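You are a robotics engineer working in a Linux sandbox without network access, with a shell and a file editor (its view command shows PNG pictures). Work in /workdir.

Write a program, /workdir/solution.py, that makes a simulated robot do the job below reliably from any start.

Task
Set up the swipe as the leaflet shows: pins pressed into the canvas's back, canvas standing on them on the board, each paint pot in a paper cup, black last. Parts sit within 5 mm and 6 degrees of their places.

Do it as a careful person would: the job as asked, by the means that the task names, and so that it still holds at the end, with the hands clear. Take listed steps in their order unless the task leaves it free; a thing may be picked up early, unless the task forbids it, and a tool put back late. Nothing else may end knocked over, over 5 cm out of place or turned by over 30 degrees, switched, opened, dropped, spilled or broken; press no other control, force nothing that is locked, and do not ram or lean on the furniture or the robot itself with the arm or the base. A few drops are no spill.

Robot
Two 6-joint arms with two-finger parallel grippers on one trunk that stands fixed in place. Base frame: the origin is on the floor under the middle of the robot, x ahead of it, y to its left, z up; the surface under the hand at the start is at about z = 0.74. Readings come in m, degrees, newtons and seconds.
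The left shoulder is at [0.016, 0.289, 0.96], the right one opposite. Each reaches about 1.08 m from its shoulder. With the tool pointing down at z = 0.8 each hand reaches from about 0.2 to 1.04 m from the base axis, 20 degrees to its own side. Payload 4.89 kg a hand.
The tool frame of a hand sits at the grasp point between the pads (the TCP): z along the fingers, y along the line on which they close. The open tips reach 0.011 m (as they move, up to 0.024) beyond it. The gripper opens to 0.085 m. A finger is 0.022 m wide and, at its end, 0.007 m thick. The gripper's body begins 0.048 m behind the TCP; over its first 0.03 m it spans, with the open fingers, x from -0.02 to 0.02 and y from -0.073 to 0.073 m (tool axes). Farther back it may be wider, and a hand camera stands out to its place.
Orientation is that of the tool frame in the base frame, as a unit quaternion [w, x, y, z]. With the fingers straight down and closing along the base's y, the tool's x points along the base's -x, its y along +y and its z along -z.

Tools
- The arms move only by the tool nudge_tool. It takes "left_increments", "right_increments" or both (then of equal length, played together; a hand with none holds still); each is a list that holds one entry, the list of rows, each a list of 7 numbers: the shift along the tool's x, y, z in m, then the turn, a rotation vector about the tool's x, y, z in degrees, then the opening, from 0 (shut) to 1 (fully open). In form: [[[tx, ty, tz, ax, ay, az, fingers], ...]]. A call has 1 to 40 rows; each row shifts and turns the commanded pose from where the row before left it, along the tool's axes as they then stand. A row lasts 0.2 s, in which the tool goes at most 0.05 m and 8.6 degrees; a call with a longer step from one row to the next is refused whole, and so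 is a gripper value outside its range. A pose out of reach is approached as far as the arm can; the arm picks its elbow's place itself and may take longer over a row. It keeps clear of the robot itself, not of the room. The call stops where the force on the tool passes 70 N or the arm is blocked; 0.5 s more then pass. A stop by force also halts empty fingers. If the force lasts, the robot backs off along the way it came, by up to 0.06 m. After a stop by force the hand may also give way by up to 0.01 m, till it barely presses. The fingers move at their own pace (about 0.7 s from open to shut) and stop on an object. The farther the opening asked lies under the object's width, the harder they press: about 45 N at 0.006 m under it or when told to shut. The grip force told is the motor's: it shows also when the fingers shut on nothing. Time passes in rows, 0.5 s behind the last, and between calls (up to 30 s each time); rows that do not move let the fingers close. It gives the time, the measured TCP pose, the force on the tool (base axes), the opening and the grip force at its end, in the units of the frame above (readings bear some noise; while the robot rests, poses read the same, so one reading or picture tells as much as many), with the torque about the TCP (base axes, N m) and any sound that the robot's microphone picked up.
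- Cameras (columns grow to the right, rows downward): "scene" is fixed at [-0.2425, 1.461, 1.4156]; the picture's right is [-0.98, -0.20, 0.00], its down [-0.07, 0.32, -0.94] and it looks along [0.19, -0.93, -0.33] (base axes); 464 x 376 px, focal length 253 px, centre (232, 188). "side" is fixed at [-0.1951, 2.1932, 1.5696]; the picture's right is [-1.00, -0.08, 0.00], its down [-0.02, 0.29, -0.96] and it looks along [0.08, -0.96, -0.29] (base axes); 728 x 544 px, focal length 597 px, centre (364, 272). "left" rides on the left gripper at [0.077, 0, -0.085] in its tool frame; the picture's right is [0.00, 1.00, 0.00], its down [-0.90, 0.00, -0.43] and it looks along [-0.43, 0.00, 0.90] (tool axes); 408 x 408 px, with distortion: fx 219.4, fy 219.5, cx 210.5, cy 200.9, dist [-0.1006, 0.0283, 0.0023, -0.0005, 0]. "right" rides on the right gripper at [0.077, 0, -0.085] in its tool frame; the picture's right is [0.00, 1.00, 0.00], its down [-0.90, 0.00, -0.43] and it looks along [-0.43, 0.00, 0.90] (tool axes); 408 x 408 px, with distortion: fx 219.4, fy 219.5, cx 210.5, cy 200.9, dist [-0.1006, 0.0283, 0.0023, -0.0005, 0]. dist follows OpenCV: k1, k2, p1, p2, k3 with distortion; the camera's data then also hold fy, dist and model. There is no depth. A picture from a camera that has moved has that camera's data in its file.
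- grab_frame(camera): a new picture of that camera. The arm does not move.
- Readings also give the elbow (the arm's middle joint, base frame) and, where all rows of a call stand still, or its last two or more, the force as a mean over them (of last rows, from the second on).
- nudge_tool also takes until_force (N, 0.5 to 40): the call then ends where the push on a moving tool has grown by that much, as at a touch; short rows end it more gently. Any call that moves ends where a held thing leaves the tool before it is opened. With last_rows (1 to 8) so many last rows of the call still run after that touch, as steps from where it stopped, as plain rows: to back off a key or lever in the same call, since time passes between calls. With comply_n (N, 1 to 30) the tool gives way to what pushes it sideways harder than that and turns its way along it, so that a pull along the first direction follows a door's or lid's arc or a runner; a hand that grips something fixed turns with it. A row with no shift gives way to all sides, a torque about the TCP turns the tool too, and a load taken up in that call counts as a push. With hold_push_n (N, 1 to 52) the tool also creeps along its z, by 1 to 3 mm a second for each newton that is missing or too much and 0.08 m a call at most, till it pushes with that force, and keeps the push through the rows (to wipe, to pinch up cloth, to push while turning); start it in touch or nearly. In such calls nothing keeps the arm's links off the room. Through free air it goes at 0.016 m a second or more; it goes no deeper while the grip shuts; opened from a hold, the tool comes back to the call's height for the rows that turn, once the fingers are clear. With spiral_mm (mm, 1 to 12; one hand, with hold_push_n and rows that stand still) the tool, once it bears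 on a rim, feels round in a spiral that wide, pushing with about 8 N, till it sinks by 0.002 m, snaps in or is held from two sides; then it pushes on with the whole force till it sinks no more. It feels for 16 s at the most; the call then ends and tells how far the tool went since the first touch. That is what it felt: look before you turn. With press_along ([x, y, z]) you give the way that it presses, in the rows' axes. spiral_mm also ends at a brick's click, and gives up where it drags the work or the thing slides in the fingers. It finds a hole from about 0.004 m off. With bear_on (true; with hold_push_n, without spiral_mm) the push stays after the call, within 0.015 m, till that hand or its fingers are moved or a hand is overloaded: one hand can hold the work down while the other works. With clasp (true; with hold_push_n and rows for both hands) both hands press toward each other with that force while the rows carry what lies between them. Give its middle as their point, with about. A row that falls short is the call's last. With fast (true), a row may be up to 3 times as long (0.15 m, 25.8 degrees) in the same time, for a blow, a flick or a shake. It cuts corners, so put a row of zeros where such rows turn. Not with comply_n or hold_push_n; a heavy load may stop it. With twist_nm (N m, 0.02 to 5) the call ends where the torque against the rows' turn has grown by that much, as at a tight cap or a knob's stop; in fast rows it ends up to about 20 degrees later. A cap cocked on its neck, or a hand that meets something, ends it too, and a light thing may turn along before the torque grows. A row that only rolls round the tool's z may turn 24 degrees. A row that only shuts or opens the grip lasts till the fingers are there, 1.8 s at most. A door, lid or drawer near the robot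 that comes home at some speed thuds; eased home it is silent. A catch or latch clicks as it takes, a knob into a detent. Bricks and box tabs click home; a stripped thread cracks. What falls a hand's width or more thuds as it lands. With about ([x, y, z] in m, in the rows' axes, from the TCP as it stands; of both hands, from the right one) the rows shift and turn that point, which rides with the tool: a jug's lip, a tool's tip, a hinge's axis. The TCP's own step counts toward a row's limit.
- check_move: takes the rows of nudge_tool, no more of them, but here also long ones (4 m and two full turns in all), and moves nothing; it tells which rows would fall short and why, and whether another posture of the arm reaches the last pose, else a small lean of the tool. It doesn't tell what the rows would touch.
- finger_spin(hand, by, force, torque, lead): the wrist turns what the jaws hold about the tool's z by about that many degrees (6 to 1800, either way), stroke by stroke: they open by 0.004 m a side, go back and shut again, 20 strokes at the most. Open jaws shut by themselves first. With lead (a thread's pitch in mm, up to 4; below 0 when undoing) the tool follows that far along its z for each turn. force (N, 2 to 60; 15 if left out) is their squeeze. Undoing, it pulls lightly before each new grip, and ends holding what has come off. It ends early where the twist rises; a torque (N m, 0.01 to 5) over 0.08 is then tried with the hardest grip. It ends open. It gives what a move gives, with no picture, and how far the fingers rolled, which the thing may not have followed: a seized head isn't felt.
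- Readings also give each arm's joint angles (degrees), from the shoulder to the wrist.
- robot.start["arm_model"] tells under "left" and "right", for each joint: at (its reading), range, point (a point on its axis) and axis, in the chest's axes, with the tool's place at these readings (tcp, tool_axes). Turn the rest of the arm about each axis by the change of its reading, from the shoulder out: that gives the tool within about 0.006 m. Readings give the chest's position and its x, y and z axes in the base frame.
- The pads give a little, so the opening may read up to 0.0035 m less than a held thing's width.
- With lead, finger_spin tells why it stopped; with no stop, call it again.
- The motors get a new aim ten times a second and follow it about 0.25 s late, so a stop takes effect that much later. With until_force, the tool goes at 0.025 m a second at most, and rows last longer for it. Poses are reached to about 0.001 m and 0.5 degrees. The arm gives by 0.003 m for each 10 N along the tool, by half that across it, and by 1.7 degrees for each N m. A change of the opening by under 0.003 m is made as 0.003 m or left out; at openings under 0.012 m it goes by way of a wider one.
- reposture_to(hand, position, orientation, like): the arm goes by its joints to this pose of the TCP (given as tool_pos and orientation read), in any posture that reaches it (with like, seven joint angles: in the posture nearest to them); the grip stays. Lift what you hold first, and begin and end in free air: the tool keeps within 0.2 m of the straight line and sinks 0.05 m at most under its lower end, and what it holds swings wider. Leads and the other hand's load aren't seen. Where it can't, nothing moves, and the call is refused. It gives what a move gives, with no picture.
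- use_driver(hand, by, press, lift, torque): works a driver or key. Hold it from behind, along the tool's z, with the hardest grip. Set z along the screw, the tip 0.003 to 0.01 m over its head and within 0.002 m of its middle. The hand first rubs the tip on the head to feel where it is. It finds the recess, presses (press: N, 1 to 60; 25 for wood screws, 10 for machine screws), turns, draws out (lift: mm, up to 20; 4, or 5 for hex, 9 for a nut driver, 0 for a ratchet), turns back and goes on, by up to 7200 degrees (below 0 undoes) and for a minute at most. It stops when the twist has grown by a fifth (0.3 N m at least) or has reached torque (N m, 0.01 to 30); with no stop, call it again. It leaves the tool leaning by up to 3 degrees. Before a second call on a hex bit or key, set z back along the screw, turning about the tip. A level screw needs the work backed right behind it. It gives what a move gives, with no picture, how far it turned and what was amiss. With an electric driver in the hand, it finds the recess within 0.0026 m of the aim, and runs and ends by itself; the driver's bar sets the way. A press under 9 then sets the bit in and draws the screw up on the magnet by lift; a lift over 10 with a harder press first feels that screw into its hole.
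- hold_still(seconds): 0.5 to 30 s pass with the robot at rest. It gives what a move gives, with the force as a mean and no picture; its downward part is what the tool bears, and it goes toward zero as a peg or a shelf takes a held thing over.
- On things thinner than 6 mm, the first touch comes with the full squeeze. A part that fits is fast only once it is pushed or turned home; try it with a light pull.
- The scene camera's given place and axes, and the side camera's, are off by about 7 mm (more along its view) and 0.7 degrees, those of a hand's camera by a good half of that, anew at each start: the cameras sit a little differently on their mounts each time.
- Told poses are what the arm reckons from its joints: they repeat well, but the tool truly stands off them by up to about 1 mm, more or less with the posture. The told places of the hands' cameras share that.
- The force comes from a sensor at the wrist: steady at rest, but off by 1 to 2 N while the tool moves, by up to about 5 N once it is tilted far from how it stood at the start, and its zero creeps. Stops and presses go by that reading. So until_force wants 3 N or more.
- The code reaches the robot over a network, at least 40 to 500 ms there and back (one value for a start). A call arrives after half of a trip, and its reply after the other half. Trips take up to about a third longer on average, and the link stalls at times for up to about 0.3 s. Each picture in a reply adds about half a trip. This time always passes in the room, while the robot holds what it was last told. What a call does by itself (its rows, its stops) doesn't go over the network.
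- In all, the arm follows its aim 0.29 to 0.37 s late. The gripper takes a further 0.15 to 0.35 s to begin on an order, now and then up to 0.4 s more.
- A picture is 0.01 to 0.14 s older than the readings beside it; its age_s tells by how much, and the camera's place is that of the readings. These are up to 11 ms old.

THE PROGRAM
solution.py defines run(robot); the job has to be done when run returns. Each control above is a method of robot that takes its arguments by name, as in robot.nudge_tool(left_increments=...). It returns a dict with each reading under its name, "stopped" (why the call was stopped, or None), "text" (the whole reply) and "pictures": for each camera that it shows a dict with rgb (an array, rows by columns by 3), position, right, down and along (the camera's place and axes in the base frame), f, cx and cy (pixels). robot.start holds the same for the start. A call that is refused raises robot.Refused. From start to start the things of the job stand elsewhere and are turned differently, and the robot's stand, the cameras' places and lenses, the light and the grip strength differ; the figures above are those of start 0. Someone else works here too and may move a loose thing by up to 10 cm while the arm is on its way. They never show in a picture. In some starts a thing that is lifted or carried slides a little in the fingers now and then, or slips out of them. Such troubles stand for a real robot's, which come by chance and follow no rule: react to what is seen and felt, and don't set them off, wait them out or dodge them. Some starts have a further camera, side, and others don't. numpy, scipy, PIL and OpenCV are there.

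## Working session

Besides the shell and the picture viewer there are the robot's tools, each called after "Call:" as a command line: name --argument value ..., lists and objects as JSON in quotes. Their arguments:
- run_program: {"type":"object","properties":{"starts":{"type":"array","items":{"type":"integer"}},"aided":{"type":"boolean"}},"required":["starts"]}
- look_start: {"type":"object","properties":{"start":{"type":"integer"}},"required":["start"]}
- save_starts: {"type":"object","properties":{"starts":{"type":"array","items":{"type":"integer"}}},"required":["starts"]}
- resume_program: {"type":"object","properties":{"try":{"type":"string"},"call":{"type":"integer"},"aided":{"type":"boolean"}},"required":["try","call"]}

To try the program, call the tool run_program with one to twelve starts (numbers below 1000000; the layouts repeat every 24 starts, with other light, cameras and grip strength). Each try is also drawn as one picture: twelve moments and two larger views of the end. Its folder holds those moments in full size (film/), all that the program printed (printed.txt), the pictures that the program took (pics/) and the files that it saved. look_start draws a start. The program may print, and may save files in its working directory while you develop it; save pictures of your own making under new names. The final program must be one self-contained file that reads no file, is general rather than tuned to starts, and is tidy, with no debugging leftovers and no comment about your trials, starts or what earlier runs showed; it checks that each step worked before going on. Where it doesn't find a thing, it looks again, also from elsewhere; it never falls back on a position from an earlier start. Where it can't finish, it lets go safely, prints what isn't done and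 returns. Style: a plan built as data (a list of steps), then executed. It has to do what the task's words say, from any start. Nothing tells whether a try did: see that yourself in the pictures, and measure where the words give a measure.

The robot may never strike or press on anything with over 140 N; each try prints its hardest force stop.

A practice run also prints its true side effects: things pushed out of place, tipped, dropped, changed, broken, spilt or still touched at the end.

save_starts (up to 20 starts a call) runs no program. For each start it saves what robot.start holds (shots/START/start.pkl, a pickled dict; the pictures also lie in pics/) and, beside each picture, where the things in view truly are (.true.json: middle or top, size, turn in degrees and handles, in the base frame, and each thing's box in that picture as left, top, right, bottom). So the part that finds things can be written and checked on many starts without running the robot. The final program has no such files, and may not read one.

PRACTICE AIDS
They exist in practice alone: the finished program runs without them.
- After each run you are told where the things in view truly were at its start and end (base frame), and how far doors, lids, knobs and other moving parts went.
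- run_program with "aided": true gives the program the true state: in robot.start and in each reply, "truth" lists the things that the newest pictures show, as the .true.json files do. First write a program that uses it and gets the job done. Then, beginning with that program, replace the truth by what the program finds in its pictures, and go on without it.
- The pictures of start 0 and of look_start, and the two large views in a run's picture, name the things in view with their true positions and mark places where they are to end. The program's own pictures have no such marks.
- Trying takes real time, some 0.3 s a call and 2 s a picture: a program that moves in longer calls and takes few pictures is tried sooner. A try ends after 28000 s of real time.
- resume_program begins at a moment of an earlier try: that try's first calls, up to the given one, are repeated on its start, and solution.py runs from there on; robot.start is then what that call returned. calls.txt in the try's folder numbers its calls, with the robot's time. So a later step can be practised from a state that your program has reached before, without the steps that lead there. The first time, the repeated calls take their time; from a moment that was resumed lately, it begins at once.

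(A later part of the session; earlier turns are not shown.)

```bash
cd /workdir && sed -n 280,375p src/g_steps.py; cat src/h_plan.py; cat debug.py; cat exp.py; cat build.sh troubles.sh seg.sh
```

```text
                    key=lambda thing: getattr(direct_grasp(scene, self.hands, thing, goal), "cost", 20) - 5 * thing.score
                    + 3 * sum(apart(miss.at, thing.middle) < 0.05 for miss in scene.misses))
        for _ in range(5):
            thing = self.inspect(thing)
            grasp = direct_grasp(scene, self.hands, thing, goal)
            station = way_station(scene, self.hands, thing, goal) if grasp is None or grasp.cost > 9 else None
            note("   plan", thing.kind, thing.colour, thing.at, thing.axis, round(thing.score, 2))
            note("     ", grasp and (grasp.hand.side, grasp.style.opening, round(grasp.cost, 1), round(angle_between(grasp.axes[:, 2], -UP))),
                 station and (round(station[0], 1), station[1].hand.side, station[1].style.skews, round(angle_between(station[1].axes[:, 2], -UP)), station[2].at, station[2].axis))
            if grasp and not (station and station[0] < grasp.cost):
                return self.pick(thing, grasp)
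            if station:
                self.pick(thing, station[1])
                thing = self.lay_down(station[2])
            elif not self.make_room(thing, 0.11, scene.loose):
                scene.misses.append(Grasp(None, None, thing.middle, np.zeros((3, 3)), 0))
                raise Trouble(f"there is no way to take the {thing.kind}")
        raise Trouble(f"the {thing.kind} doesn't come to lie right")

    # ------------------------------------------------------------ pins

    def look_at_holes(self, hand=None):
        """Looks at the canvas that lies on its face till it is plain what its holes hold."""
        scene = self.scene
        if scene.lying is None:
            return
        hand, found = hand or self.hand_near(scene.lying), False
        for distance, yaw, lean in ((0.32, -75, 0), (0.4, 0, 4), (0.4, 70, 0), (0.5, -50, 0)):
            view = self.overlook(hand, scene.lying, distance, yaw, lean)
            if scene.note_canvas_and_pins(view, scene.lying, 0.3)[1]:
                scene.note_block(view, scene.lying, 0.25)
                found = True
                note("   holes", scene.lying, scene.holes, [(pin.at[:2], round(pin.score, 2)) for pin in scene.loose])
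                if "unknown" not in scene.holes:
                    return
        if not found:
            scene.lying = None
            raise Trouble("the canvas is no longer where it was")

    def press_pin(self):
        scene = self.scene
        self.search(self.left, self.take_in_left,
                    lambda: scene.lying is not None and scene.block is not None and len(scene.stock("pin")) >= scene.holes.count("empty"))
        if scene.lying is None:
            raise Trouble("the canvas is not found")
        if "unknown" in scene.holes:
            return
        k = max((k for k, state in enumerate(scene.holes) if state == "empty"), key=lambda k: apart(scene.home("pin", k).at, SHOULDER))
        self.fetch(scene.home("pin", k))
        hand, (at, axes) = self.holder, self.aim_pin(k)
        hand.arrive(at + UP * 0.003, axes)
        snapped = hand.press(PIN_FORCE, spiral_mm=5)
        depth, scene.holes[k] = at[2] - hand.at[2], "unknown"
        note("   pressed", snapped, (hand.at - at) * 1000, hand.reply["time_s"], hand.reply["stopped"])
        if not snapped and (depth < PIN_LENGTH - PIN_BODY or apart(hand.at, at) > 0.004):
            hand.shift(UP * (max(depth, 0) + 0.012), 0.005)
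            raise Trouble("the pin doesn't go in")
        self.fast[k] = snapped
        self.let_go()

    def push_pin_home(self):
        """Presses with the tips of the shut fingers on a pin that stands in its hole and has not snapped in."""
        scene, k = self.scene, self.fast.index(False)
        self.look_at_holes()
        hand, head = self.use(self.left), scene.home("pin", k).at
        axes = facing(*lattice(np.arange(0, 360, 15), np.arange(0, 21, 5)).T)
        places = head - axes[:, :, 2] * tip_reach(0)
        costs = pose_costs(scene.prisms(), hand, places + UP * 0.005, axes, 0, HOVER) + 50 * (1 + axes[:, 2, 2])
        at, axes = places[costs.argmin()], axes[costs.argmin()]
        hand.opening = 0.0
        self.move_over(hand, at + UP * 0.025, axes)
        hand.arrive(at + UP * 0.02, axes, 0.001)
        touched = hand.feel(-UP * 0.025, 4, 0.003)
        note("   touched", touched, (hand.measured()[0] - at) * 1000)
        snapped = touched and hand.press(PIN_FORCE + 4, 10)
        note("   pushed", snapped, (hand.measured()[0] - at) * 1000, hand.reply["text"][-200:])
        self.fast[k] = snapped or touched and hand.at[2] < at[2] + 0.0015
        hand.shift(UP * HOVER, 0.015)

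    def aim_pin(self, k):
        """Gives the tool's pose in which the held pin's needle is at the mouth of a hole."""
        scene = self.scene
        for _ in range(4):
            goal = scene.home("pin", k)
            at, axes = self.placing(goal)
            view = self.carry(at + UP * (PIN_LENGTH - PIN_BODY + 0.012), axes)
            pin, hole = self.in_hand(), see_hole(view, goal.at, 0.008)
            note("   hole", hole, goal.at)
            if self.slid:
                raise Trouble("the pin has slid in the fingers")
            if hole is None:
                self.look_at_holes(self.holder)
                if scene.holes[k] != "empty":
                    raise Trouble("the hole isn't free")
            elif angle_between(pin.axis, -UP) < 4:
                return view.tool_at + hole - (pin.at + pin.axis * PIN_LENGTH), view.tool_axes


# ---------------------------------------------------------------- the plan

@dataclass
class Step:
    """What is to be so, the actions that do it and then look at the result, and the test whether it is so."""
    name: str
    actions: list
    done: object
    tries: int = 8


def make_plan(job):
    scene = job.scene
    plan = [Step(f"{hand.side} camera tuned on the board", [partial(job.tune_camera, hand)], partial(job.tuned.count, hand), 3)
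            for hand in (job.right, job.left)]
    plan += [Step(f"pin {n} pressed into the canvas", [job.press_pin, job.look_at_holes], lambda n=n: scene.holes.count("pin") >= n)
             for n in range(1, len(HOLES) + 1)]
    plan += [Step("pins pushed home", [job.push_pin_home], lambda: all(job.fast))]
    plan += [Step("canvas standing on the board", [job.stand_canvas, job.look_at_canvas], lambda: job.canvas_placed)]
    plan += [Step(f"cup {k + 1} in the rack", [partial(job.fill_well, "cup", k), partial(job.look_at_well, k)],
                  lambda k=k: scene.wells[k] in ("cup", "pot")) for k in range(len(WELLS))]
    plan += [Step(f"{colour} pot in its cup", [partial(job.fill_well, "pot", k), partial(job.look_at_well, k)],
                  lambda k=k: scene.wells[k] == "pot") for k, colour in enumerate(LEAFLET_ORDER)]
    return plan + [Step("set-up looked over", [job.review], lambda: job.reviewed), Step("hands clear", [job.clear_hands], job.hands_clear)]


def run(robot):
    job = Job(robot)
    plan, tries = make_plan(job), Counter()
    while step := next((step for step in plan if not step.done()), None):
        if tries[step.name] == step.tries:
            job.give_up()
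            print("Not done:", "; ".join(step.name for step in plan if not step.done()))
            return
        tries[step.name] += 1
        checkpoint(job, step)
        for action in step.actions:
            try:
                action()
            except (Trouble, robot.Refused, ValueError, IndexError) as trouble:
                print(f"{step.name}: {trouble}")
                job.recover()
    print("The swipe is set up.")


import pickle, builtins, time as _time, os as _os, base64 as _b64
np.set_printoptions(precision=4,suppress=True,linewidth=200,legacy='1.25')
_log=open('log.txt','w',buffering=1)
def note(*a): builtins.print(*a,file=_log)
def print(*a):
    note(">>",*a)
    import sys,traceback
    if sys.exc_info()[0] and not issubclass(sys.exc_info()[0],Trouble): note(">> x: EXCEPTION",traceback.format_exc())
    if a[0].startswith(("Not done","The swipe","out of")): builtins.print(a[0][:90])
_calls=[0]; _t0=_time.time(); RESUME=None; SKIP=None; DEADLINE=1e18
_drop=[]
class _Counting:
    def __init__(self,robot): self._r=robot; self.start=robot.start; self.Refused=robot.Refused
    def __getattr__(self,name):
        f=getattr(self._r,name)
        def call(**k):
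            _calls[0]+=1
            if _drop and name=='nudge_tool':
                rows=[v for n,v in k.items() if n.endswith('increments')][0][0]
                n=min(_drop.pop(),len(rows)-4); note('   DROP at row',n,'of',len(rows))
                rows[n:]=[r[:6]+[min(r[6]+0.2,1)] for r in rows[n:]]
            return f(**k)
        return call
class _Late(Exception): pass
def trace(h):
    if _time.time()>DEADLINE: raise _Late()
    p,R=h.measured(); L=h.reply
    extra=[l for l in L['text'].split('\n') if not l.startswith(('left','right','chest','time_s','truth','stopped')) and l.strip()]
    note(f"  . #{_calls[0]} {L['time_s']:.1f} {h.side[0]} {p} e{np.round((p-h.at)*1000,1)} F{h.force} g{h.gap} {h.squeeze} {(L['stopped'] or '')[:50]}",*[e[:150] for e in extra])
_n=[0]
def truth_note(view,thing,seen):
    ts=[t for t in (view.truth or []) if thing.kind in t['name'] and thing.colour in t['name']]
    if ts:
        ref=lambda x: x.at+x.axis*{'pin':0.022,'cup':0.0275,'pot':0.038}[x.kind]
        t=min(ts,key=lambda t:np.linalg.norm(ref(thing)-t['centre']))
        note('   TRUTH',thing.kind,'prior-true',np.round((ref(thing)-t['centre'])@view.tool_axes*1000,1),'tilt',round(angle_between(thing.axis,-UP)),t.get('tilt'),
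             *(['seen-true',np.round((ref(seen)-t['centre'])@view.tool_axes*1000,1),round(angle_between(seen.axis,-UP))] if seen else ['gone',t['centre']]))
def _saved_look(self):
    r=self.robot.grab_frame(camera=self.side); pic=r['pictures'][self.side]; _n[0]+=1
    v=View(pic,self.mount,self.gap,*self.measured())
    pickle.dump(dict(picture=pic,mount=self.mount.copy(),gap=v.gap,at=v.tool_at,axes=v.tool_axes,side=self.side,truth=r.get('truth')),open(f'v{_n[0]:03d}.pkl','wb'))
    note(f'  look v{_n[0]:03d} {self.side}')
    v.number=_n[0]; v.truth=r.get('truth')
    return v
Hand.look=_saved_look
def checkpoint(job,step):
    note(f'== STEP {step.name} #{_calls[0]} real {_time.time()-_t0:.0f} cpu {_time.process_time():.0f}')
    sc=dict(vars(job.scene)); sc['loose']=[vars(t) for t in sc['loose']]; sc['misses']=[]
    st=dict(calls=_calls[0],n=_n[0],scene=sc,tuned=[h.side for h in job.tuned],extra=dict(fast=job.fast,canvas_placed=job.canvas_placed,lost=job.lost,wary=job.wary),grip={h.side:g for h,g in job.canvas_grip.items()},
            hands=[{k:({a:b for a,b in v.items() if a not in('pictures','truth','arm_model')} if k=='reply' else v) for k,v in vars(h).items() if k!='robot'} for h in job.hands])
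    pickle.dump(st,open(f's{_calls[0]:03d}.pkl','wb'))
_init=Job.__init__
def _job_init(self,robot):
    robot=_Counting(robot)
    if RESUME:
        st=pickle.loads(_b64.b64decode(RESUME)); robot.start=st['hands'][0]['reply']
    _init(self,robot)
    note('cwd',_os.getcwd())
    if RESUME:
        _calls[0]=st['calls']; _n[0]=st['n']
        for h,d in zip(self.hands,st['hands']): vars(h).update(d)
        by={h.side:h for h in self.hands}
        vars(self.scene).update(st['scene']); self.scene.loose=[Thing(**t) for t in st['scene']['loose']]
        vars(self).update(st['extra']); self.tuned+=[by[s] for s in st['tuned']]; self.canvas_grip.update({by[s]:g for s,g in st['grip'].items()})
Job.__init__=_job_init
_plan=make_plan
def make_plan(job):
    plan=_plan(job)
    return [s for s in plan if not (SKIP and SKIP(job,s.name))]
_run=run
def run(robot):
    try: _run(robot)
    except _Late: print('out of real time')

_STARTS=[0.5488,0.5822,0.6467,0.5281,0.5869,0.6192,0.5441,0.5509,0.7038,0.5317,0.7072,0.556,0.6152,0.6411,0.6572,0.548,0.6126,0.5714,0.5331,0.5133,0.6522,0.5353,0.5335,0.522]
def which(job):
    x=round(job.left.robot.start['left_tool_pos'][0],4)
    return _STARTS.index(x) if x in _STARTS else -1

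def run(robot):
    robot=_Counting(robot)
    h=Hand(robot,'left'); r=Hand(robot,'right'); h.opening=0.0; r.opening=0
    def tr(v): note([ (t['name'][-5:],t['centre'],t['yaw'],t['tilt']) for t in v.truth if ('pin' in t['name']) and apart(t['centre'],[0.83,0.35])<0.06])
    z0=h.at[2]; f0=h.force[2]; h.fingers(0.0)
    for k in range(10):
        at=h.at+UP*(0.00035*(18+h.force[2]-f0))
        if h.play([(at,h.axes)],0.001,still=25): break
        note(h.reply['right_contact_force'],h.reply['right_tool_pos'],h.reply['left_wrist_torque']); tr(h.look())
        if h.at[2]>z0+0.03: break
cd /workdir; cat src/*.py debug.py ${1:-/dev/null} > solution.py; python -c "import ast;ast.parse(open('solution.py').read())"
for s in "$@"; do echo "--- $s"; awk '/^  \. #/{n=$2} /^== STEP/{st=$3" "$4} /^>>/{ if ($0 !~ /The swipe/) { sub(/^>> [^:]*: /,""); sub(/the commanded pose.*/,""); printf " [%s %s: %s]", st, n, substr($0,1,70)}} END{print ""}' runs/$s/log.txt; done
# usage: sh seg.sh run from to
awk -v a=$2 -v b=$3 '/^  \. #/{n=substr($2,2)+0} /^== STEP/{match($0,/#[0-9]+/); n=substr($0,RSTART+1,RLENGTH-1)+0} n>=a && n<=b' runs/$1/log.txt | sed -E 's/ +/ /g; s/\[ /[/g; s/ \]/]/g; s/stopped in row ([0-9]+) \([a-z]+ hand\):/@\1/; s/; the commanded pose.*//' | cut -c1-${4:-150}
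```

```bash
cd /workdir && cat src/e_scene.py src/f_planner.py
```

```text
# ---------------------------------------------------------------- what is known of the table

def clearance(points, prisms):
    """Distances of points from the nearest prism; a prism is x, y, yaw, two half sizes, a rounding and its top."""
    x, y = points[..., 0, None] - prisms[:, 0], points[..., 1, None] - prisms[:, 1]
    cos, sin = heading(prisms[:, 2]).T[:2]
    along, across = np.abs(x * cos + y * sin) - prisms[:, 3], np.abs(y * cos - x * sin) - prisms[:, 4]
    beside = np.hypot(np.maximum(along, 0), np.maximum(across, 0)) + np.minimum(np.maximum(along, across), 0) - prisms[:, 5]
    above = points[..., 2, None] - prisms[:, 6]
    return np.where(np.minimum(beside, above) > 0, np.hypot(beside, above), np.maximum(beside, above)).min(-1, initial=1.0)


def slab(frame, centre, half, top):
    return [*placed(frame, centre), frame[2], *half, 0.0, top]


class Scene:
    """The frames of the board, the block and the canvas (lying on its face, or standing on its pins), and the small things.

    A hole or a well is "empty", holds a "pin", a "cup" or a "pot" in a cup, or is "unknown" till it has been seen."""

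    def __init__(self):
        self.board = self.block = self.lying = self.standing = None
        self.holes, self.wells = ["unknown"] * len(HOLES), ["unknown"] * len(WELLS)
        self.loose, self.misses = [], []

    def without(self, thing):
        other = copy.copy(self)
        other.loose = [loose for loose in self.loose if loose is not thing]
        return other

    def home(self, kind, k):
        """A pin, cup or pot as it is to sit in its place number k."""
        frame, pattern = (self.lying, HOLES) if kind == "pin" else (self.board, WELLS)
        return Thing(kind, at_height(placed(frame, pattern[k]), SEATED[kind]), -UP, LEAFLET_ORDER[k] if kind == "pot" else "")

    def prisms(self):
        rows, things = [], list(self.loose)
        if self.board is not None:
            rows += [slab(self.board, [0, 0.045], [0.175, 0.1035], BOARD_TOP), slab(self.board, WELLS[2], [0.175, 0.035], RACK_TOP)]
            things += [self.home("cup" if state == "cup" else "pot", k) for k, state in enumerate(self.wells) if state != "empty"]
        if self.block is not None:
            rows.append(slab(self.block, [0, 0], BLOCK_BOX[:2], BLOCK_TOP))
        if self.standing is not None:
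            rows.append(slab(self.standing, [0, 0], CANVAS_HALF, CANVAS_FACE))
        if self.lying is not None:
            for way in np.vstack([np.eye(2), -np.eye(2)]):
                bar = np.where(way, CANVAS_BAR / 2, CANVAS_HALF)
                rows.append(slab(self.lying, way * (CANVAS_HALF - bar), bar, CANVAS_BACK))
            things += [self.home("pin", k) for k, state in enumerate(self.holes) if state != "empty"]
        for thing in things:
            length, radius = OUTLINES[thing.kind].max(0)
            top = max(thing.at[2], thing.at[2] + length * thing.axis[2]) + radius * np.hypot(*thing.axis[:2])
            rows.append([*thing.middle[:2], bearing(thing.axis), np.hypot(*thing.axis[:2]) * length / 2, 0, radius, top])
        return np.array(rows).reshape(-1, 7)

    def ground(self, point):
        """The height of the table, or of the flat thing on it, at a point."""
        return max([TABLE] + [prism[6] for prism in self.prisms() if not prism[5] and clearance(at_height(point, TABLE), prism[None]) < 0])

    def stock(self, kind, colour=""):
        return [thing for thing in self.loose if (thing.kind, thing.colour) == (kind, colour)]

    def wanted(self, kind, colour=""):
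        """How many loose things of a kind and colour there can still be."""
        if kind == "pin":
            return len(HOLES) - self.holes.count("pin")
        return sum(state in ("empty", "unknown") if kind == "cup" else state != "pot" and colour == own
                   for state, own in zip(self.wells, LEAFLET_ORDER))

    def missing(self, kind):
        """Whether a loose thing of a kind is yet to be found."""
        return any(len(self.stock(kind, colour)) < self.wanted(kind, colour) for colour in (LEAFLET_ORDER if kind == "pot" else [""]))

    def in_sight(self, view, thing):
        """How surely a picture ought to show a thing, from 0 to 1."""
        if view.grain(thing.at) > 0.0022 or not view.shows(thing.rings()).all():
            return 0.0
        ray = thing.at + unit(view.eye - thing.at) * np.linspace(0.01, 0.15, 15)[:, None]
        return 1.0 if clearance(ray, self.prisms()).min() > 0.005 else 0.35

    def merge(self, view, kind, found, around, reach):
        """Takes in what a picture shows of one kind; things fade that it should have shown, and go if they are doubtful and too many."""
        unseen = [thing for thing in self.loose if thing.kind == kind
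                  and all(apart(thing.middle, new.middle) > 1.4 * OUTLINES[kind][0, 1] for new in found)]
        self.loose = [thing for thing in self.loose if thing.kind != kind] + found
        for thing in unseen:
            thing.score -= 0.4 * self.in_sight(view, thing) * (apart(thing.at, around) < reach)
        self.loose += [thing for thing in unseen if thing.score > 0]
        for colour in {thing.colour for thing in self.loose if thing.kind == kind}:
            for thing in sorted(self.stock(kind, colour), key=lambda thing: -thing.score)[self.wanted(kind, colour):]:
                if thing.score < (0.7 if thing.lying and kind != "pin" else 0.45):
                    self.loose.remove(thing)

    def note_canvas_and_pins(self, view, around, reach):
        """Takes in the loose pins, and the canvas if it is seen lying on its face; gives those pins and whether it is."""
        readings = see_pins(view, self.ground)
        frame = see_canvas(view, [seated for _, seated in readings if seated.score > 0.65], around, reach) if reach else None
        if frame is not None:
            last = 0 if self.lying is None else self.lying[2]
            self.lying, self.standing = np.array([*frame[:2], last + wrap(frame[2] - last, 180)]), None
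        for k, hole in enumerate([] if self.lying is None else at_height(placed(self.lying, HOLES), CANVAS_BACK)):
            there = [reading for reading in readings if reading[1].score > 0.6 and apart(reading[1].at, hole) < 0.004]
            readings = [reading for reading in readings if reading not in there]
            if frame is not None and (there or see_hole(view, hole, 0.003) is not None):
                self.holes[k] = "pin" if there else "empty"
        pins = [pin for pin, _ in readings if pin.score > 0.62 and np.linalg.norm(pin.at[:2]) < 1.25]
        self.merge(view, "pin", pins, around, np.inf)
        return pins, frame is not None

    def note_block(self, view, around, reach):
        if self.block is not None:
            if not view.shows(at_height(placed(self.block, CORNERS * BLOCK_BOX[:2]), BLOCK_TOP)).all():
                return
            frame, share = fit_slab(view, BLOCK_BOX, self.block, BLOCK_TOP, 0.004)
            if share > 0.55:
                self.block = frame
                return
        prisms = self.prisms()
        frame = see_slab(view, "warm", BLOCK_BOX, BLOCK_TOP, around, reach, prisms[np.isin(prisms[:, 6], (BOARD_TOP, CANVAS_BACK))])
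        if frame is not None:
            self.block = frame

    def note_rack(self, view):
        """Takes in what the wells hold; gives the numbers of those that the picture shows plainly."""
        wells, states = placed(self.board, WELLS), {}
        empty = [Thing("empty", mark[:3], -UP) for mark in find_marks(view, "well", WELL_EDGE, wells[2], 0.16, 0.55)]
        for thing in empty + see_cups(view, SEATED["cup"], wells[2], 0.16) + see_pots(view, SEATED["pot"], wells[2], 0.16):
            k = int(apart(wells, thing.at).argmin())
            if apart(wells[k], thing.at) < 0.0045:
                stray = self.wells[k] == "cup" and thing.colour not in ("", LEAFLET_ORDER[k])
                states[k] = "cup" if stray else thing.kind
                if stray:
                    self.loose = [other for other in self.loose if other.colour != thing.colour] + [thing]
        note("   rack", states)
        for k, state in states.items():
            self.wells[k] = state
        return list(states)

    def note_cups_and_pots(self, view, around, reach, fallen=()):
        """Takes in the loose cups and pots, and gives them; the kinds named as fallen are looked for on their sides and on flat things too."""
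        racked = [self.home(state, k) for k, state in enumerate(self.wells) if state in SEATED]
        vacant = [well for well, state in zip(placed(self.board, WELLS), self.wells) if state not in SEATED and apart(well, around) < reach]
        others = [at_height(well, z) for well in placed(self.board, WELLS) for z in (WELL_EDGE, SEATED["cup"], SEATED["pot"])]
        found = []
        for kind, see in (("pot", see_pots), ("cup", see_cups)):
            for z in (TABLE, BOARD_TOP, CANVAS_FACE) if kind in fallen else (TABLE,):
                taken = view.pixels(others + [thing.at for thing in found])
                found += [thing for thing in see(view, z + OUTLINES[kind][-1, 0], around, reach)
                          if self.ground(thing.at) == z and apart(taken, view.pixels(thing.at)).min() * view.grain(thing.at) > 0.01]
        cues = Cues(view, found + racked)
        for kind in ("pot", "cup"):
            if kind in fallen:
                found += see_fallen(cues, kind, self.ground, around, min(reach, 0.25), vacant)
            else:
                fits = [cues.settle(thing) for thing in self.loose if thing.kind == kind and thing.lying]
                found += [fit for fit in fits if fit.score > FALLEN_SCORE[kind]]
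            self.merge(view, kind, [thing for thing in found if thing.kind == kind], around, reach)
        return found

    def confirm_board(self, view):
        """Whether a picture shows the board where it is thought to be; its frame is brought up to date."""
        points, marks = board_points(self.board), {}
        for k, (point, state) in enumerate(zip(points, ["spot"] * len(HOLES) + self.wells)):
            if state in ("cup", "pot"):
                top = at_height(point, SEATED[state])
                ring = fit_ring(view, "pale", top, LID_DISC, 1) if state == "pot" else fit_ring(view, "light", top, CUP_RIM, 0, 0.003)
                if ring and ring[2] > 0.6 and apart(ring[0], top) < 0.0035:
                    marks[k] = point
            else:
                mark = (fit_spot if state == "spot" else fit_well)(view, point)
                if mark is not None and apart(mark, point) < 0.003:
                    marks[k] = mark
        if len(marks) > 1:
            self.board = fit_frame(BOARD_MARKS[[*marks] * 2 + [*range(len(points))]], [*marks.values()] * 2 + [*points])
        note("   board marks", list(marks), self.board)
        return len(marks) > 1

# ---------------------------------------------------------------- choosing grasps

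@dataclass
class Style:
    """A way to hold a thing: where along its axis, how deep the tips go, the gaps (open, asked, expected), its cost,
    the yaws off square and the greatest lean."""
    station: float
    depth: float
    opening: float
    closing: float
    width: float
    cost: float = 0.0
    skews: tuple = (0,)
    lean: float = 55.0


# Ways to hold a thing by its top, by its kind and by whether it lies on its side.
STYLES = {
    ("pin", True): [Style(0.003, 0.0088, 0.038, 0.012, 0.0195), Style(0.003, 0.0088, 0.027, 0.012, 0.0195, 1.0)],
    ("pin", False): [Style(0.003, 0.0088, 0.038, 0.012, 0.0195)],
    ("cup", True): [Style(0.002, 0.018, 0.07, 0.0497, 0.049), Style(0.002, 0.009, 0.062, 0.0497, 0.049, 1.5)],
    ("cup", False): [Style(0.001, 0.019, 0.07, 0.0497, 0.049), Style(0.001, 0.019, 0.062, 0.0497, 0.049, 1.0)],
    ("pot", True): [Style(0.004, 0.018, 0.076, 0.05, 0.057), Style(0.004, 0.011, 0.066, 0.05, 0.057, 1.5)],
    ("pot", False): [Style(0.004, 0.013, 0.074, 0.05, 0.057), Style(0.004, 0.013, 0.066, 0.05, 0.057, 1.0)],
}
# Ways to take a fallen thing that is out of reach or hemmed in, good only for laying it down elsewhere.
RESCUES = {
    "pin": [Style(0.015, 0.008, 0.036, 0.01, 0.02, 1.5, (-20, 0, 20)),
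            Style(0.025, 0.008, 0.04, 0.016, 0.025, 2.0, (-15, 0, 15)),
            Style(0.017, 0.008, 0.05, 0.01, 0.03, 2.5, (-55, -40, 40, 55)),
            Style(0.022, 0.008, 0.055, 0.024, 0.044, 2.5, (70, 80, 90, 100, 110))],
    "cup": [Style(0.005, 0.016, 0.072, 0.0497, 0.049, 2.0, (-15, 15)),
            Style(0.003, -0.008, 0.062, 0.046, 0.046, 4.0, lean=10)],
    "pot": [Style(0.045, 0.012, 0.06, 0.03, 0.045, 2.0, (-25, 0, 25)),
            Style(0.038, 0.008, FULL_GAP, 0.068, 0.076, 3.5, (90,)),
            Style(0.004, -0.006, 0.068, 0.048, 0.055, 4.0, lean=10)],
}
LEANS = np.arange(-55.0, 56, 5)
# The leans for taking a pin so that it can be pressed in, by whether it lies on its side.
PRESSING_LEANS = {True: (-55.0, -50.0), False: (35.0, 40.0, 45.0)}


@dataclass(eq=False)
class Grasp:
    hand: Hand
    style: Style
    at: np.ndarray
    axes: np.ndarray
    cost: float


def pose_costs(prisms, hand, places, axes, gap, rise):
    """How awkward tool poses are, by the room that the joints and the fingers have; endless where there is none."""
    room = np.minimum(ease(hand.side, places, axes), ease(hand.side, places + UP * rise, axes))
    costs, able = np.full(len(places), np.inf), room > 1
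    if able.any():
        points = places[able, None] + hand_points(gap) @ axes[able].transpose(0, 2, 1)
        near = prisms[apart(prisms, places[0]) < 0.3 + prisms[:, 3]]
        low = points[..., 2] < near[:, 6].max(initial=TABLE) + 0.03
        free = np.full(low.shape, 0.03)
        free[low] = np.minimum(clearance(points[low], near), 0.03)
        free = np.where(points[..., 2].min(1) > TABLE + 0.0008, free.min(1), 0)
        costs[able] = np.where(free > 0.001, 0.01 / np.maximum(free, 0.001) + 10 / room[able], np.inf)
    return costs


def grip_place(thing, style, axes):
    """Where the TCP belongs for tool axes, so that the pads meet the thing at the style's station and depth."""
    sine, cosine = -axes[..., 2, 0], -axes[..., 2, 2]
    x = 0.0063 * sine
    z = tip_reach(style.width) - (style.depth - (0.011 - np.abs(x)) * np.abs(sine)) / cosine
    return thing.at + thing.axis * style.station - axes[..., 0] * x[..., None] - axes[..., 2] * z[..., None]


def grasps(scene, hands, thing, styles, leans=LEANS):
    """For each hand, style and lean the best grasp of a thing, the least awkward first; those like one that has missed it cost more."""
    found, prisms = [], scene.without(thing).prisms()
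    for hand, style, lean in itertools.product(hands, styles, leans):
        if abs(lean) > style.lean:
            continue
        turns = [bearing(thing.axis) + half + np.array(style.skews) for half in (0, 180)] if thing.lying else [np.arange(0.0, 360, 10)]
        for yaws in turns:
            axes = facing(yaws, lean)
            places = grip_place(thing, style, axes)
            costs = pose_costs(prisms, hand, places, axes, style.opening, RISES[thing.kind]) + style.cost + (lean / 40) ** 2
            costs += 1.5 * (thing.at[1] * MIRROR[hand.side][1] < -0.1)
            for miss in scene.misses:
                costs += (1 + 2 * (miss.style is style)) * (apart(places, miss.at) < 0.03) * (np.abs(axes[..., 1] @ miss.axes[:, 1]) > 0.9)
            best = costs.argmin()
            if np.isfinite(costs[best]):
                found.append(Grasp(hand, style, places[best], axes[best], costs[best]))
    return sorted(found, key=lambda grasp: grasp.cost)


def placings(scene, grasp, thing, goal):
    """The tool poses, all round, that bring a thing held in this grasp to a goal, with their costs and the thing's axes there."""
    axis = goal.axis
    if goal.lying:
        along = thing.axis if thing.lying else thing.axis[2] * grasp.axes[:, 2]
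        axis = heading(bearing(along) + 180 * (thing.axis[2] > 0.9), np.degrees(np.arcsin(goal.axis[2])))
    turns = rot("z", np.arange(0.0, 360, 10)) @ turn_onto(thing.axis, axis)
    places, axes = goal.middle + turns @ (grasp.at - thing.middle), turns @ grasp.axes
    gap = max(grasp.style.width, 2 * OUTLINES[thing.kind][0, 1]) + 0.01
    costs = pose_costs(scene.without(thing).prisms(), grasp.hand, places, axes, gap, RISES[thing.kind])
    return places, axes, costs + (max(angle_between(axes[0, :, 2], -UP) - 50, 0) / 8) ** 2, turns @ thing.axis


def direct_grasp(scene, hands, thing, goal):
    """The best grasp that takes a thing to its goal in one go, or None; its cost includes that of the placing."""
    best, pin = None, thing.kind == "pin"
    for grasp in grasps(scene, hands, thing, STYLES[thing.kind, thing.lying], PRESSING_LEANS[thing.lying] if pin else LEANS):
        if best and grasp.cost >= best.cost:
            break
        if grasp.axes[:, 2] @ thing.axis > (0.6 if pin else 0.5):
            grasp.cost += placings(scene, grasp, thing, goal)[2].min()
            if grasp.cost < (best.cost if best else np.inf):
                best = grasp
    return best


def free_spots(scene, thing, toward, shunned=None):
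    """Free places on the table around the board, the handiest first."""
    spots = at_height(placed(scene.board, lattice(np.arange(-0.48, 0.49, 0.03), np.arange(-0.11, 0.2, 0.03))), TABLE)
    room = clearance(spots, scene.without(thing).prisms())
    if shunned is not None:
        room = np.minimum(room, apart(spots, shunned) - 0.06)
    costs = apart(spots, thing.at) + apart(spots, toward) + 10 * np.maximum(0.09 - room, 0)
    return spots[[k for k in np.argsort(costs) if room[k] > OUTLINES[thing.kind][-1, 0] / 2 + 0.015]][:75:3]


def leavings(scene, grasp, thing, spot):
    """The ways to leave a held thing at a spot on the table, as (cost, the thing there): standing if it can be, else on its side."""
    (height, slope), length = LYING[thing.kind], OUTLINES[thing.kind][-1, 0]
    if thing.kind != "pin" and grasp.style not in RESCUES[thing.kind] and grasp.axes[:, 2] @ thing.axis > 0.5:
        standing = Thing(thing.kind, spot + UP * length, -UP, thing.colour)
        cost = placings(scene, grasp, thing, standing)[2].min()
        return [(cost, standing)] if np.isfinite(cost) else []
    _, _, costs, ways = placings(scene, grasp, thing, centred(thing.kind, spot + UP * height, heading(0, slope)))
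    return [(costs[k], centred(thing.kind, spot + UP * height, ways[k], thing.colour)) for k in np.flatnonzero(np.isfinite(costs))[::3]]


def way_station(scene, hands, thing, goal, onward=True):
    """Cost, grasp of a thing and the thing left in a free place, or None; from there it goes onward to a goal in one go, or is out of its way."""
    options = grasps(scene, hands, thing, STYLES[thing.kind, thing.lying] + RESCUES[thing.kind] * int(not thing.upright))
    spots = free_spots(scene, thing, goal.at) if onward else free_spots(scene, thing, thing.at, goal.at)
    plans = []
    for grasp, spot in itertools.product(options[:8], spots):
        for cost, left in leavings(scene, grasp, thing, spot):
            cost += getattr(direct_grasp(scene.without(thing), hands, left, goal), "cost", np.inf) if onward else 0
            if np.isfinite(cost):
                plans.append((grasp.cost + cost, grasp, left))
        if len(plans) >= 3:
            break
    return min(plans, key=lambda plan: plan[0], default=None)
```

```bash
cd /workdir && cat src/c_vision.py
```

```text
# ---------------------------------------------------------------- pictures

class View:
    """A hand camera's picture, placed by the tool's pose and the present estimate of the mount's error."""

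    def __init__(self, picture, mount, gap, tool_at, tool_axes):
        self.mount, self.gap, self.tool_at, self.tool_axes = mount, gap, tool_at, tool_axes
        self.told_axes = Rotation.from_matrix(np.array([picture[k] for k in ("right", "down", "along")]).T).as_matrix()
        self.focal = np.array([picture["f"], picture.get("fy", picture["f"])], float)
        self.centre = np.array([picture["cx"], picture["cy"]], float) - 0.5
        self.lens = np.asarray(picture.get("dist", np.zeros(5)), float)
        self.rgb = np.asarray(picture["rgb"], np.float32)
        self.tone = np.log(self.rgb + 8)
        self.light = np.log(self.rgb.mean(2) + 8)
        self.pale = self.tone.min(2)
        self.warm = self.tone[..., 0] - self.tone[..., 2]
        self.red = np.ascontiguousarray(self.rgb[..., 0]) / 100

    def pose(self, mount=None):
        mount = self.mount if mount is None else mount
        return self.tool_at + self.tool_axes @ CAMERA_AT + self.told_axes @ mount[:3], self.told_axes @ turn_by(mount[3:])

    @property
    def eye(self):
        return self.pose()[0]

    def pixels(self, points, mount=None):
        origin, axes = self.pose(mount)
        local = (np.asarray(points, float) - origin) @ axes
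        depth = np.maximum(local[..., 2], 1e-4)
        x, y = np.clip(local[..., 0] / depth, -3, 3), np.clip(local[..., 1] / depth, -3, 3)
        k1, k2, p1, p2, k3 = self.lens
        r2 = x * x + y * y
        gain = 1 + r2 * (k1 + r2 * (k2 + r2 * k3))
        bent = np.stack([x * gain + 2 * p1 * x * y + p2 * (r2 + 2 * x * x),
                         y * gain + 2 * p2 * x * y + p1 * (r2 + 2 * y * y)], -1)
        return bent * self.focal + self.centre

    def on_plane(self, pixel, z):
        bent = (np.asarray(pixel, float).reshape(1, 1, 2) - self.centre) / self.focal
        flat = cv2.undistortPointsIter(bent, np.eye(3), self.lens, None, None, (3, 30, 1e-8)).ravel()
        origin, axes = self.pose()
        ray = axes @ at_height(flat, 1.0)
        return origin + ray * (z - origin[2]) / min(ray[2], -1e-3)

    def shows(self, points):
        """Whether points lie in the picture and clear of the hand's own fingers."""
        pixels = self.pixels(points)
        x, y = np.moveaxis((pixels - self.centre) / self.focal, -1, 0)
        inside = ((pixels > 1) & (pixels < np.array(self.light.shape[::-1]) - 2)).all(-1)
        tips = self.tool_at + np.array([[0.011, -self.gap / 2, tip_reach(self.gap)],
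                                        [0.011, self.gap / 2, tip_reach(self.gap)]]) @ self.tool_axes.T
        (left, top), (right, _) = (self.pixels(tips) - self.centre) / self.focal
        between = (x > left + 0.07 * (right - left) + 0.02) & (x < right - 0.07 * (right - left) - 0.02) & (y < 0.65)
        beside = np.maximum(np.maximum(left - x, x - right) - 0.12, 0)
        return inside & ((y < top - 0.025 + np.minimum(0.5 * beside, 0.15)) | between)

    def sample(self, image, points):
        pixels = self.pixels(points).astype(np.float32)
        grid = pixels.reshape(-1, pixels.shape[-2], 2)
        values = cv2.remap(getattr(self, image), grid[..., 0], grid[..., 1], cv2.INTER_LINEAR, borderMode=cv2.BORDER_REPLICATE)
        return values.reshape(pixels.shape[:-1] + getattr(self, image).shape[2:])

    @cached_property
    def runs(self):
        """The direction of the edge at each pixel, as a complex number of twice its angle; near zero where there is only grain."""
        tone = cv2.GaussianBlur(self.tone, (0, 0), 1.0)
        slope = np.gradient(tone, axis=1) + 1j * np.gradient(tone, axis=0)
        return gaussian_filter((slope ** 2).sum(-1) / ((np.abs(slope) ** 2).sum(-1) + 0.02 ** 2), 1.0)

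    def read(self, layer, points, shifts=np.zeros((1, 2))):
        """A layer's values at some points: a row for each shift in pixels."""
        columns, rows = np.moveaxis(np.round(self.pixels(points).reshape(-1, 2) + shifts[:, None]).astype(int), -1, 0)
        return layer[np.clip(rows, 0, layer.shape[0] - 1), np.clip(columns, 0, layer.shape[1] - 1)]

    def grain(self, point):
        """The size of a pixel at a point."""
        return float(np.linalg.norm(point - self.eye) / self.focal[0])


class Plane:
    """A view redrawn as a map of a level plane."""

    def __init__(self, view, image, z, around, reach, step):
        axis = np.arange(-reach, reach, step)
        self.step = step
        self.grid = at_height(np.stack(np.meshgrid(around[0] + axis, around[1] + axis, indexing="ij"), -1), z)
        self.values = cv2.GaussianBlur(view.sample(image, self.grid), (0, 0), 0.6)
        self.shown = view.shows(self.grid).astype(np.float32)

    def shifted(self, layer, offset):
        shift = np.array([[1, 0, -offset[1] / self.step], [0, 1, -offset[0] / self.step]])
        return cv2.warpAffine(layer, shift, layer.shape[::-1])

    def match(self, probes, full, share):
        """How well each point fits a pattern of probes: an offset that is high in the image, then offsets that are lower."""
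        total, squares, count = np.zeros((3,) + self.values.shape, np.float32)
        for high, *lower in probes:
            seen = self.shifted(self.shown, high) * self.shifted(self.shown, lower[-1]) > 0.99
            contrast = self.shifted(self.values, high) - sum(self.shifted(self.values, low) for low in lower) / len(lower)
            vote = seen * np.tanh(contrast / full)
            total += vote
            squares += vote * vote
            count += seen
        mean = total / np.maximum(count, 1)
        spread = np.sqrt(np.maximum(squares / np.maximum(count, 1) - mean * mean, 0))
        return (mean - 0.5 * spread) * (count >= share * len(probes)) * (0.7 + 0.3 * count / len(probes))


# Round features: the image they show in, a radius that is light, radii that are darker, the contrast that counts fully.
MARKS = {
    "hole": ("light", (0.0085, 0.0), 0.25),
    "spot": ("light", (0.008, 0.018), 0.4),
    "well": ("light", (0.028, 0.018), 0.3),
    "rim": ("light", (0.0255, 0.021, 0.03), 0.08),
    "lid": ("pale", (0.025, 0.015), 0.4),
}


def find_marks(view, kind, z, around, reach, least, most=12):
    """Round features of a kind in the plane z, as rows of x, y, z and score, the best first."""
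    image, radii, full = MARKS[kind]
    plane = Plane(view, image, z, around, reach + 0.035, 0.001 if reach < 0.15 else 0.0015)
    score = cv2.GaussianBlur(plane.match(spokes(20)[:, None] * np.array(radii)[:, None], full, 0.7), (0, 0), 1.0)
    window = np.ones((2 * int(min(radii[0], 0.02) / plane.step) + 1,) * 2, np.uint8)
    peaks = (score >= cv2.dilate(score, window)) & (score > least) & (apart(plane.grid, around) < reach)
    found = np.column_stack([plane.grid[peaks], score[peaks]])
    return found[np.argsort(-found[:, 3])][:most]


def find_slab(view, image, half, z, around, reach, taken):
    """The level rectangle that stands out best in an image, outside the prisms that are taken, as its frame and its score."""
    plane = Plane(view, image, z, around, reach + half[0], 0.003)
    sides = np.vstack([lattice(np.linspace(-0.85, 0.85, 6), [-1, 1]), lattice([-1, 1], [-0.5, 0, 0.5])])
    outward = np.trunc(sides)
    probes = np.stack([sides * half - 0.007 * outward, sides * half + 0.018 * outward], 1)
    yaws = np.arange(-90.0, 90, 5)
    scores = np.array([cv2.GaussianBlur(plane.match(placed([0, 0, yaw], probes), 0.25, 0.75), (0, 0), 2) for yaw in yaws])
    scores[:, (apart(plane.grid, around) > reach) | (clearance(at_height(plane.grid, TABLE), taken) < 0.01)] = -1
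    turn, row, column = np.unravel_index(scores.argmax(), scores.shape)
    return np.array([*plane.grid[row, column, :2], yaws[turn]]), float(scores.max())


def fit_ring(view, image, centre, radius, shape, slack=0.004):
    """Fits a level circle to an edge (shape +1: lighter outside, -1: darker outside) or a light ridge (shape 0).

    Gives its centre, its radius and the share of it that was seen, or None."""
    centre, ways = np.array(centre[:3], float), spokes(48)
    step, blur = 0.0002, max(0.0005, 0.6 * view.grain(centre))
    for span in (slack, max(0.002, 2 * blur)):
        radii = radius + np.arange(-span - 3 * blur, span + 3 * blur, step)
        points = centre + ways[:, None] * radii[:, None]
        profile = gaussian_filter1d(view.sample(image, points).astype(float), blur / step, axis=1, mode="nearest")
        slope = np.gradient(profile, axis=1)
        strength = shape * slope if shape else -np.gradient(slope, axis=1)
        strength[:, np.abs(radii - radius) > span] = -1
        best, top = radii[strength.argmax(1)], strength.max(1)
        usable = view.shows(centre + ways * radius) & (top > 0.15 * np.percentile(top, 75))
        if usable.sum() < 20:
            return None
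        design, found = at_height(ways, 1.0)[usable], best[usable]
        triples = np.random.default_rng(0).integers(0, len(found), (60, 3))
        guesses = np.einsum("nij,nj->ni", np.linalg.pinv(design[triples]), found[triples])
        tolerance = max(0.0005, 0.6 * blur)
        errors = np.minimum(np.abs(guesses @ design.T - found), 1.5 * tolerance)
        fit = guesses[(errors ** 2).sum(1).argmin()]
        for _ in range(3):
            good = np.abs(design @ fit - found) < 1.5 * tolerance
            if good.sum() < 16:
                return None
            fit = np.linalg.lstsq(design[good], found[good], rcond=None)[0]
        centre[:2] += fit[:2]
        radius = fit[2]
    return centre, radius, good.sum() / len(ways)


def fit_hole(view, centre):
    """The middle of one of the canvas's holes near a point, or None."""
    centre = np.array(centre[:3], float)
    axis = np.arange(-0.0105, 0.0106, 0.0003)
    offsets = at_height(np.stack(np.meshgrid(axis, axis), -1), 0.0)
    radius = np.linalg.norm(offsets, axis=-1)
    border, design = (radius > 0.0075) & (radius < 0.0105), at_height(offsets, 1.0)
    for _ in range(5):
        patch = view.sample("light", centre + offsets)
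        dark = design @ np.linalg.lstsq(design[border], patch[border], rcond=None)[0] - patch
        depth = dark[radius < 0.005].max()
        weight = np.maximum(dark - 0.3 * depth, 0) * (radius < 0.0065)
        if depth < 0.12:
            return None
        centre += np.tensordot(weight, offsets, 2) / weight.sum()
    return centre if view.shows(centre + 0.007 * spokes(8)).all() and dark[border].std() < 0.25 * depth else None


def fit_spot(view, centre):
    ring = fit_ring(view, "light", centre, SPOT_RADIUS, -1)
    return ring[0] if ring and ring[2] > 0.6 and abs(ring[1] - SPOT_RADIUS) < 0.002 else None


def fit_well(view, centre):
    ring = fit_ring(view, "light", centre, WELL_RADIUS, 1, 0.005)
    return ring[0] if ring and ring[2] > 0.5 and abs(ring[1] - WELL_RADIUS) < 0.003 else None


def match_frames(local, candidates, tolerance):
    """Frames that lay a pattern on found points (a list of them for each of its points), as (matches, frame), best first."""
    results = []
    for i, j in itertools.combinations(range(len(local)), 2):
        length = apart(local[i], local[j])
        for a, b in itertools.product(candidates[i], candidates[j]):
            if abs(apart(a, b) - length) < tolerance + 0.02 * length:
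                pairs = {}
                for k, (point, found) in enumerate(zip(placed(fit_frame(local[[i, j]], [a, b]), local), candidates)):
                    if len(found) and apart(found, point).min() < 2 * tolerance + 0.01 * length:
                        pairs[k] = found[apart(found, point).argmin()]
                if len(pairs) > 1:
                    frame = fit_frame(local[list(pairs)], list(pairs.values()))
                    error = apart(placed(frame, local[list(pairs)]), list(pairs.values())).sum()
                    results.append((len(pairs) - error / (4 * tolerance), pairs, frame))
    return [(pairs, frame) for _, pairs, frame in sorted(results, key=lambda result: -result[0])]


def round_edges(outline, at, axes, eye):
    """Points and outward normals on the silhouette of a turned body, whose outline runs from at along its z; axes may squash it."""
    eye = np.linalg.solve(axes, eye - at)
    s, r = outline.T
    ring, ways = spokes(24), np.diff(outline, axis=0, prepend=[[s[0], 0]], append=[[s[-1], 0]])
    axial, radial = unit(ways[:, ::-1] * [-1, 1]).T
    points, tangents = [], []
    for k in range(len(outline)):
        rim = ring * r[k] + UP * s[k]
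        before, after = (np.sum((ring * radial[i] + UP * axial[i]) * (eye - rim), 1) for i in (k, k + 1))
        points += list(rim[before * after < 0])
        tangents += list(np.cross(UP, ring)[before * after < 0])
        cosine = (r[k] + axial[k + 1] / max(radial[k + 1], 1e-6) * (s[k] - eye[2])) / np.hypot(*eye[:2])
        if k + 1 < len(outline) and abs(cosine) < 1:
            count = int(np.linalg.norm(ways[k + 1]) / (0.25 * r[k]))
            for way in heading(bearing(eye) + np.degrees(np.arccos(cosine)) * np.array([-1, 1])):
                run = way * ways[k + 1, 1] + UP * ways[k + 1, 0]
                points += [way * r[k] + UP * s[k] + run * (i + 0.5) / count for i in range(count)]
                tangents += [run] * count
    points = np.array(points)
    normals = unit(np.cross(tangents, points - eye))
    normals *= np.sign(np.sum(normals * (points - UP * np.clip(points[:, 2:], s[0] + 0.002, s[-1] - 0.002)), 1))[:, None]
    rays = points[:, None] + unit(points - eye)[:, None] * np.linspace(-s[-1], s[-1], 61)[:, None]
    hidden = np.hypot(rays[..., 0], rays[..., 1]) < np.interp(rays[..., 2], s, r, left=0, right=0) - 0.0008
    free = ~(hidden & (rays[..., 2] > s[0] + 0.0005) & (rays[..., 2] < s[-1] - 0.0005)).any(1)
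    return points[free] @ axes.T + at, unit(normals[free] @ np.linalg.inv(axes))


def box_edges(half, at, axes, eye):
    """Points and outward normals on the silhouette of a box."""
    eye = (eye - at) @ axes
    points, normals = [], []
    for along, signs in itertools.product(range(3), CORNERS):
        across = [(along + 1) % 3, (along + 2) % 3]
        if np.prod(eye[across] * signs - half[across]) < 0:
            edge = np.zeros((int(half[along] / 0.006) + 1, 3))
            edge[:, across], edge[:, along] = half[across] * signs, np.linspace(-1, 1, len(edge)) * (half[along] - 0.007)
            normal = unit(np.cross(np.eye(3)[along], edge[0] - eye))
            points += list(edge)
            normals += [normal * np.sign(normal @ edge[0])] * len(edge)
    return np.array(points) @ axes.T + at, np.array(normals) @ axes.T


def fit_outline(view, edges, at, axes, spread, slack, image="tone", shape=0):
    """Moves a body till its edges lie on edges of the picture (shape +1: higher outside, -1: lower outside, 0: any).

    The columns of spread are the likely errors of the given pose, as shifts and turns in radians.
    Gives the pose and the share of the edges in view that were found."""
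    state, start, grain = np.zeros(spread.shape[1]), (at, axes), view.grain(at)
    share = 0.0
    for span in np.maximum(slack * np.array([1, 1, 0.6, 0.35, 0.2, 0.1, 0]), 1.8 * grain):
        points, normals = edges(at, axes, view.eye)
        shown = view.shows(points)
        if shown.sum() < 12:
            return at, axes, 0.0
        points, normals = points[shown], normals[shown]
        offsets = np.arange(-int(4 * span / grain) - 6, int(4 * span / grain) + 7) * grain / 4
        profile = view.sample(image, points[:, None] + normals[:, None] * offsets[:, None]).astype(float)
        slope = 4 * gaussian_filter1d(profile, 2.0, axis=1, order=1, mode="nearest")
        strength = np.maximum(shape * slope, 0) if shape else np.linalg.norm(slope, axis=-1)
        peaks = (strength >= np.roll(strength, 1, 1)) & (strength > np.roll(strength, -1, 1)) & (np.abs(offsets) <= span)
        best = (peaks * np.minimum(strength, 0.1 + 0.3 * strength) * np.exp(-(offsets / span) ** 2)).argmax(1)
        before, top, after = (strength[np.arange(len(best)), (best + i) % len(offsets)] for i in (-1, 0, 1))
        found = offsets[best] + grain / 8 * np.clip((after - before) / (2 * top - before - after + 1e-9), -1, 1)
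        sure = peaks[np.arange(len(best)), best] * np.clip(top / 0.02 - 0.5, 0, 1)
        design = np.hstack([normals, np.cross(points - at, normals)]) @ spread / grain
        step = np.zeros_like(state)
        for scale in np.geomspace(span / grain, max(0.5, 0.15 * span / grain), 5):
            weight = sure / (1 + ((found / grain - design @ step) / scale) ** 2) ** 2
            step = np.linalg.solve(design.T * weight @ design + np.eye(len(state)), design.T * weight @ found / grain - state)
        share = float(np.mean(sure * (np.abs(found / grain - design @ step) < 0.9)))
        state += step
        motion = spread @ state
        at, axes = start[0] + motion[:3], turn_by(np.degrees(motion[3:])) @ start[1]
    return at, axes, share


def edge_votes(view, runs, points, normals, shifts=np.zeros((1, 2))):
    """How well a picture's edges run along an outline's points, from -1 to 1, and the outline's directions in the picture."""
    along = np.angle((view.pixels(points + 0.001 * np.cross(normals, unit(points - view.eye))) - view.pixels(points)) @ [1, 1j])
    return -(view.read(runs, points, shifts) * np.exp(-2j * along)).real, along


def leeway(shifts, turns, axes=np.eye(3)):
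    """Likely errors of a pose, in metres along and degrees about the given axes."""
    return np.kron(np.eye(2), axes) * np.concatenate([shifts, np.radians(turns)])
```

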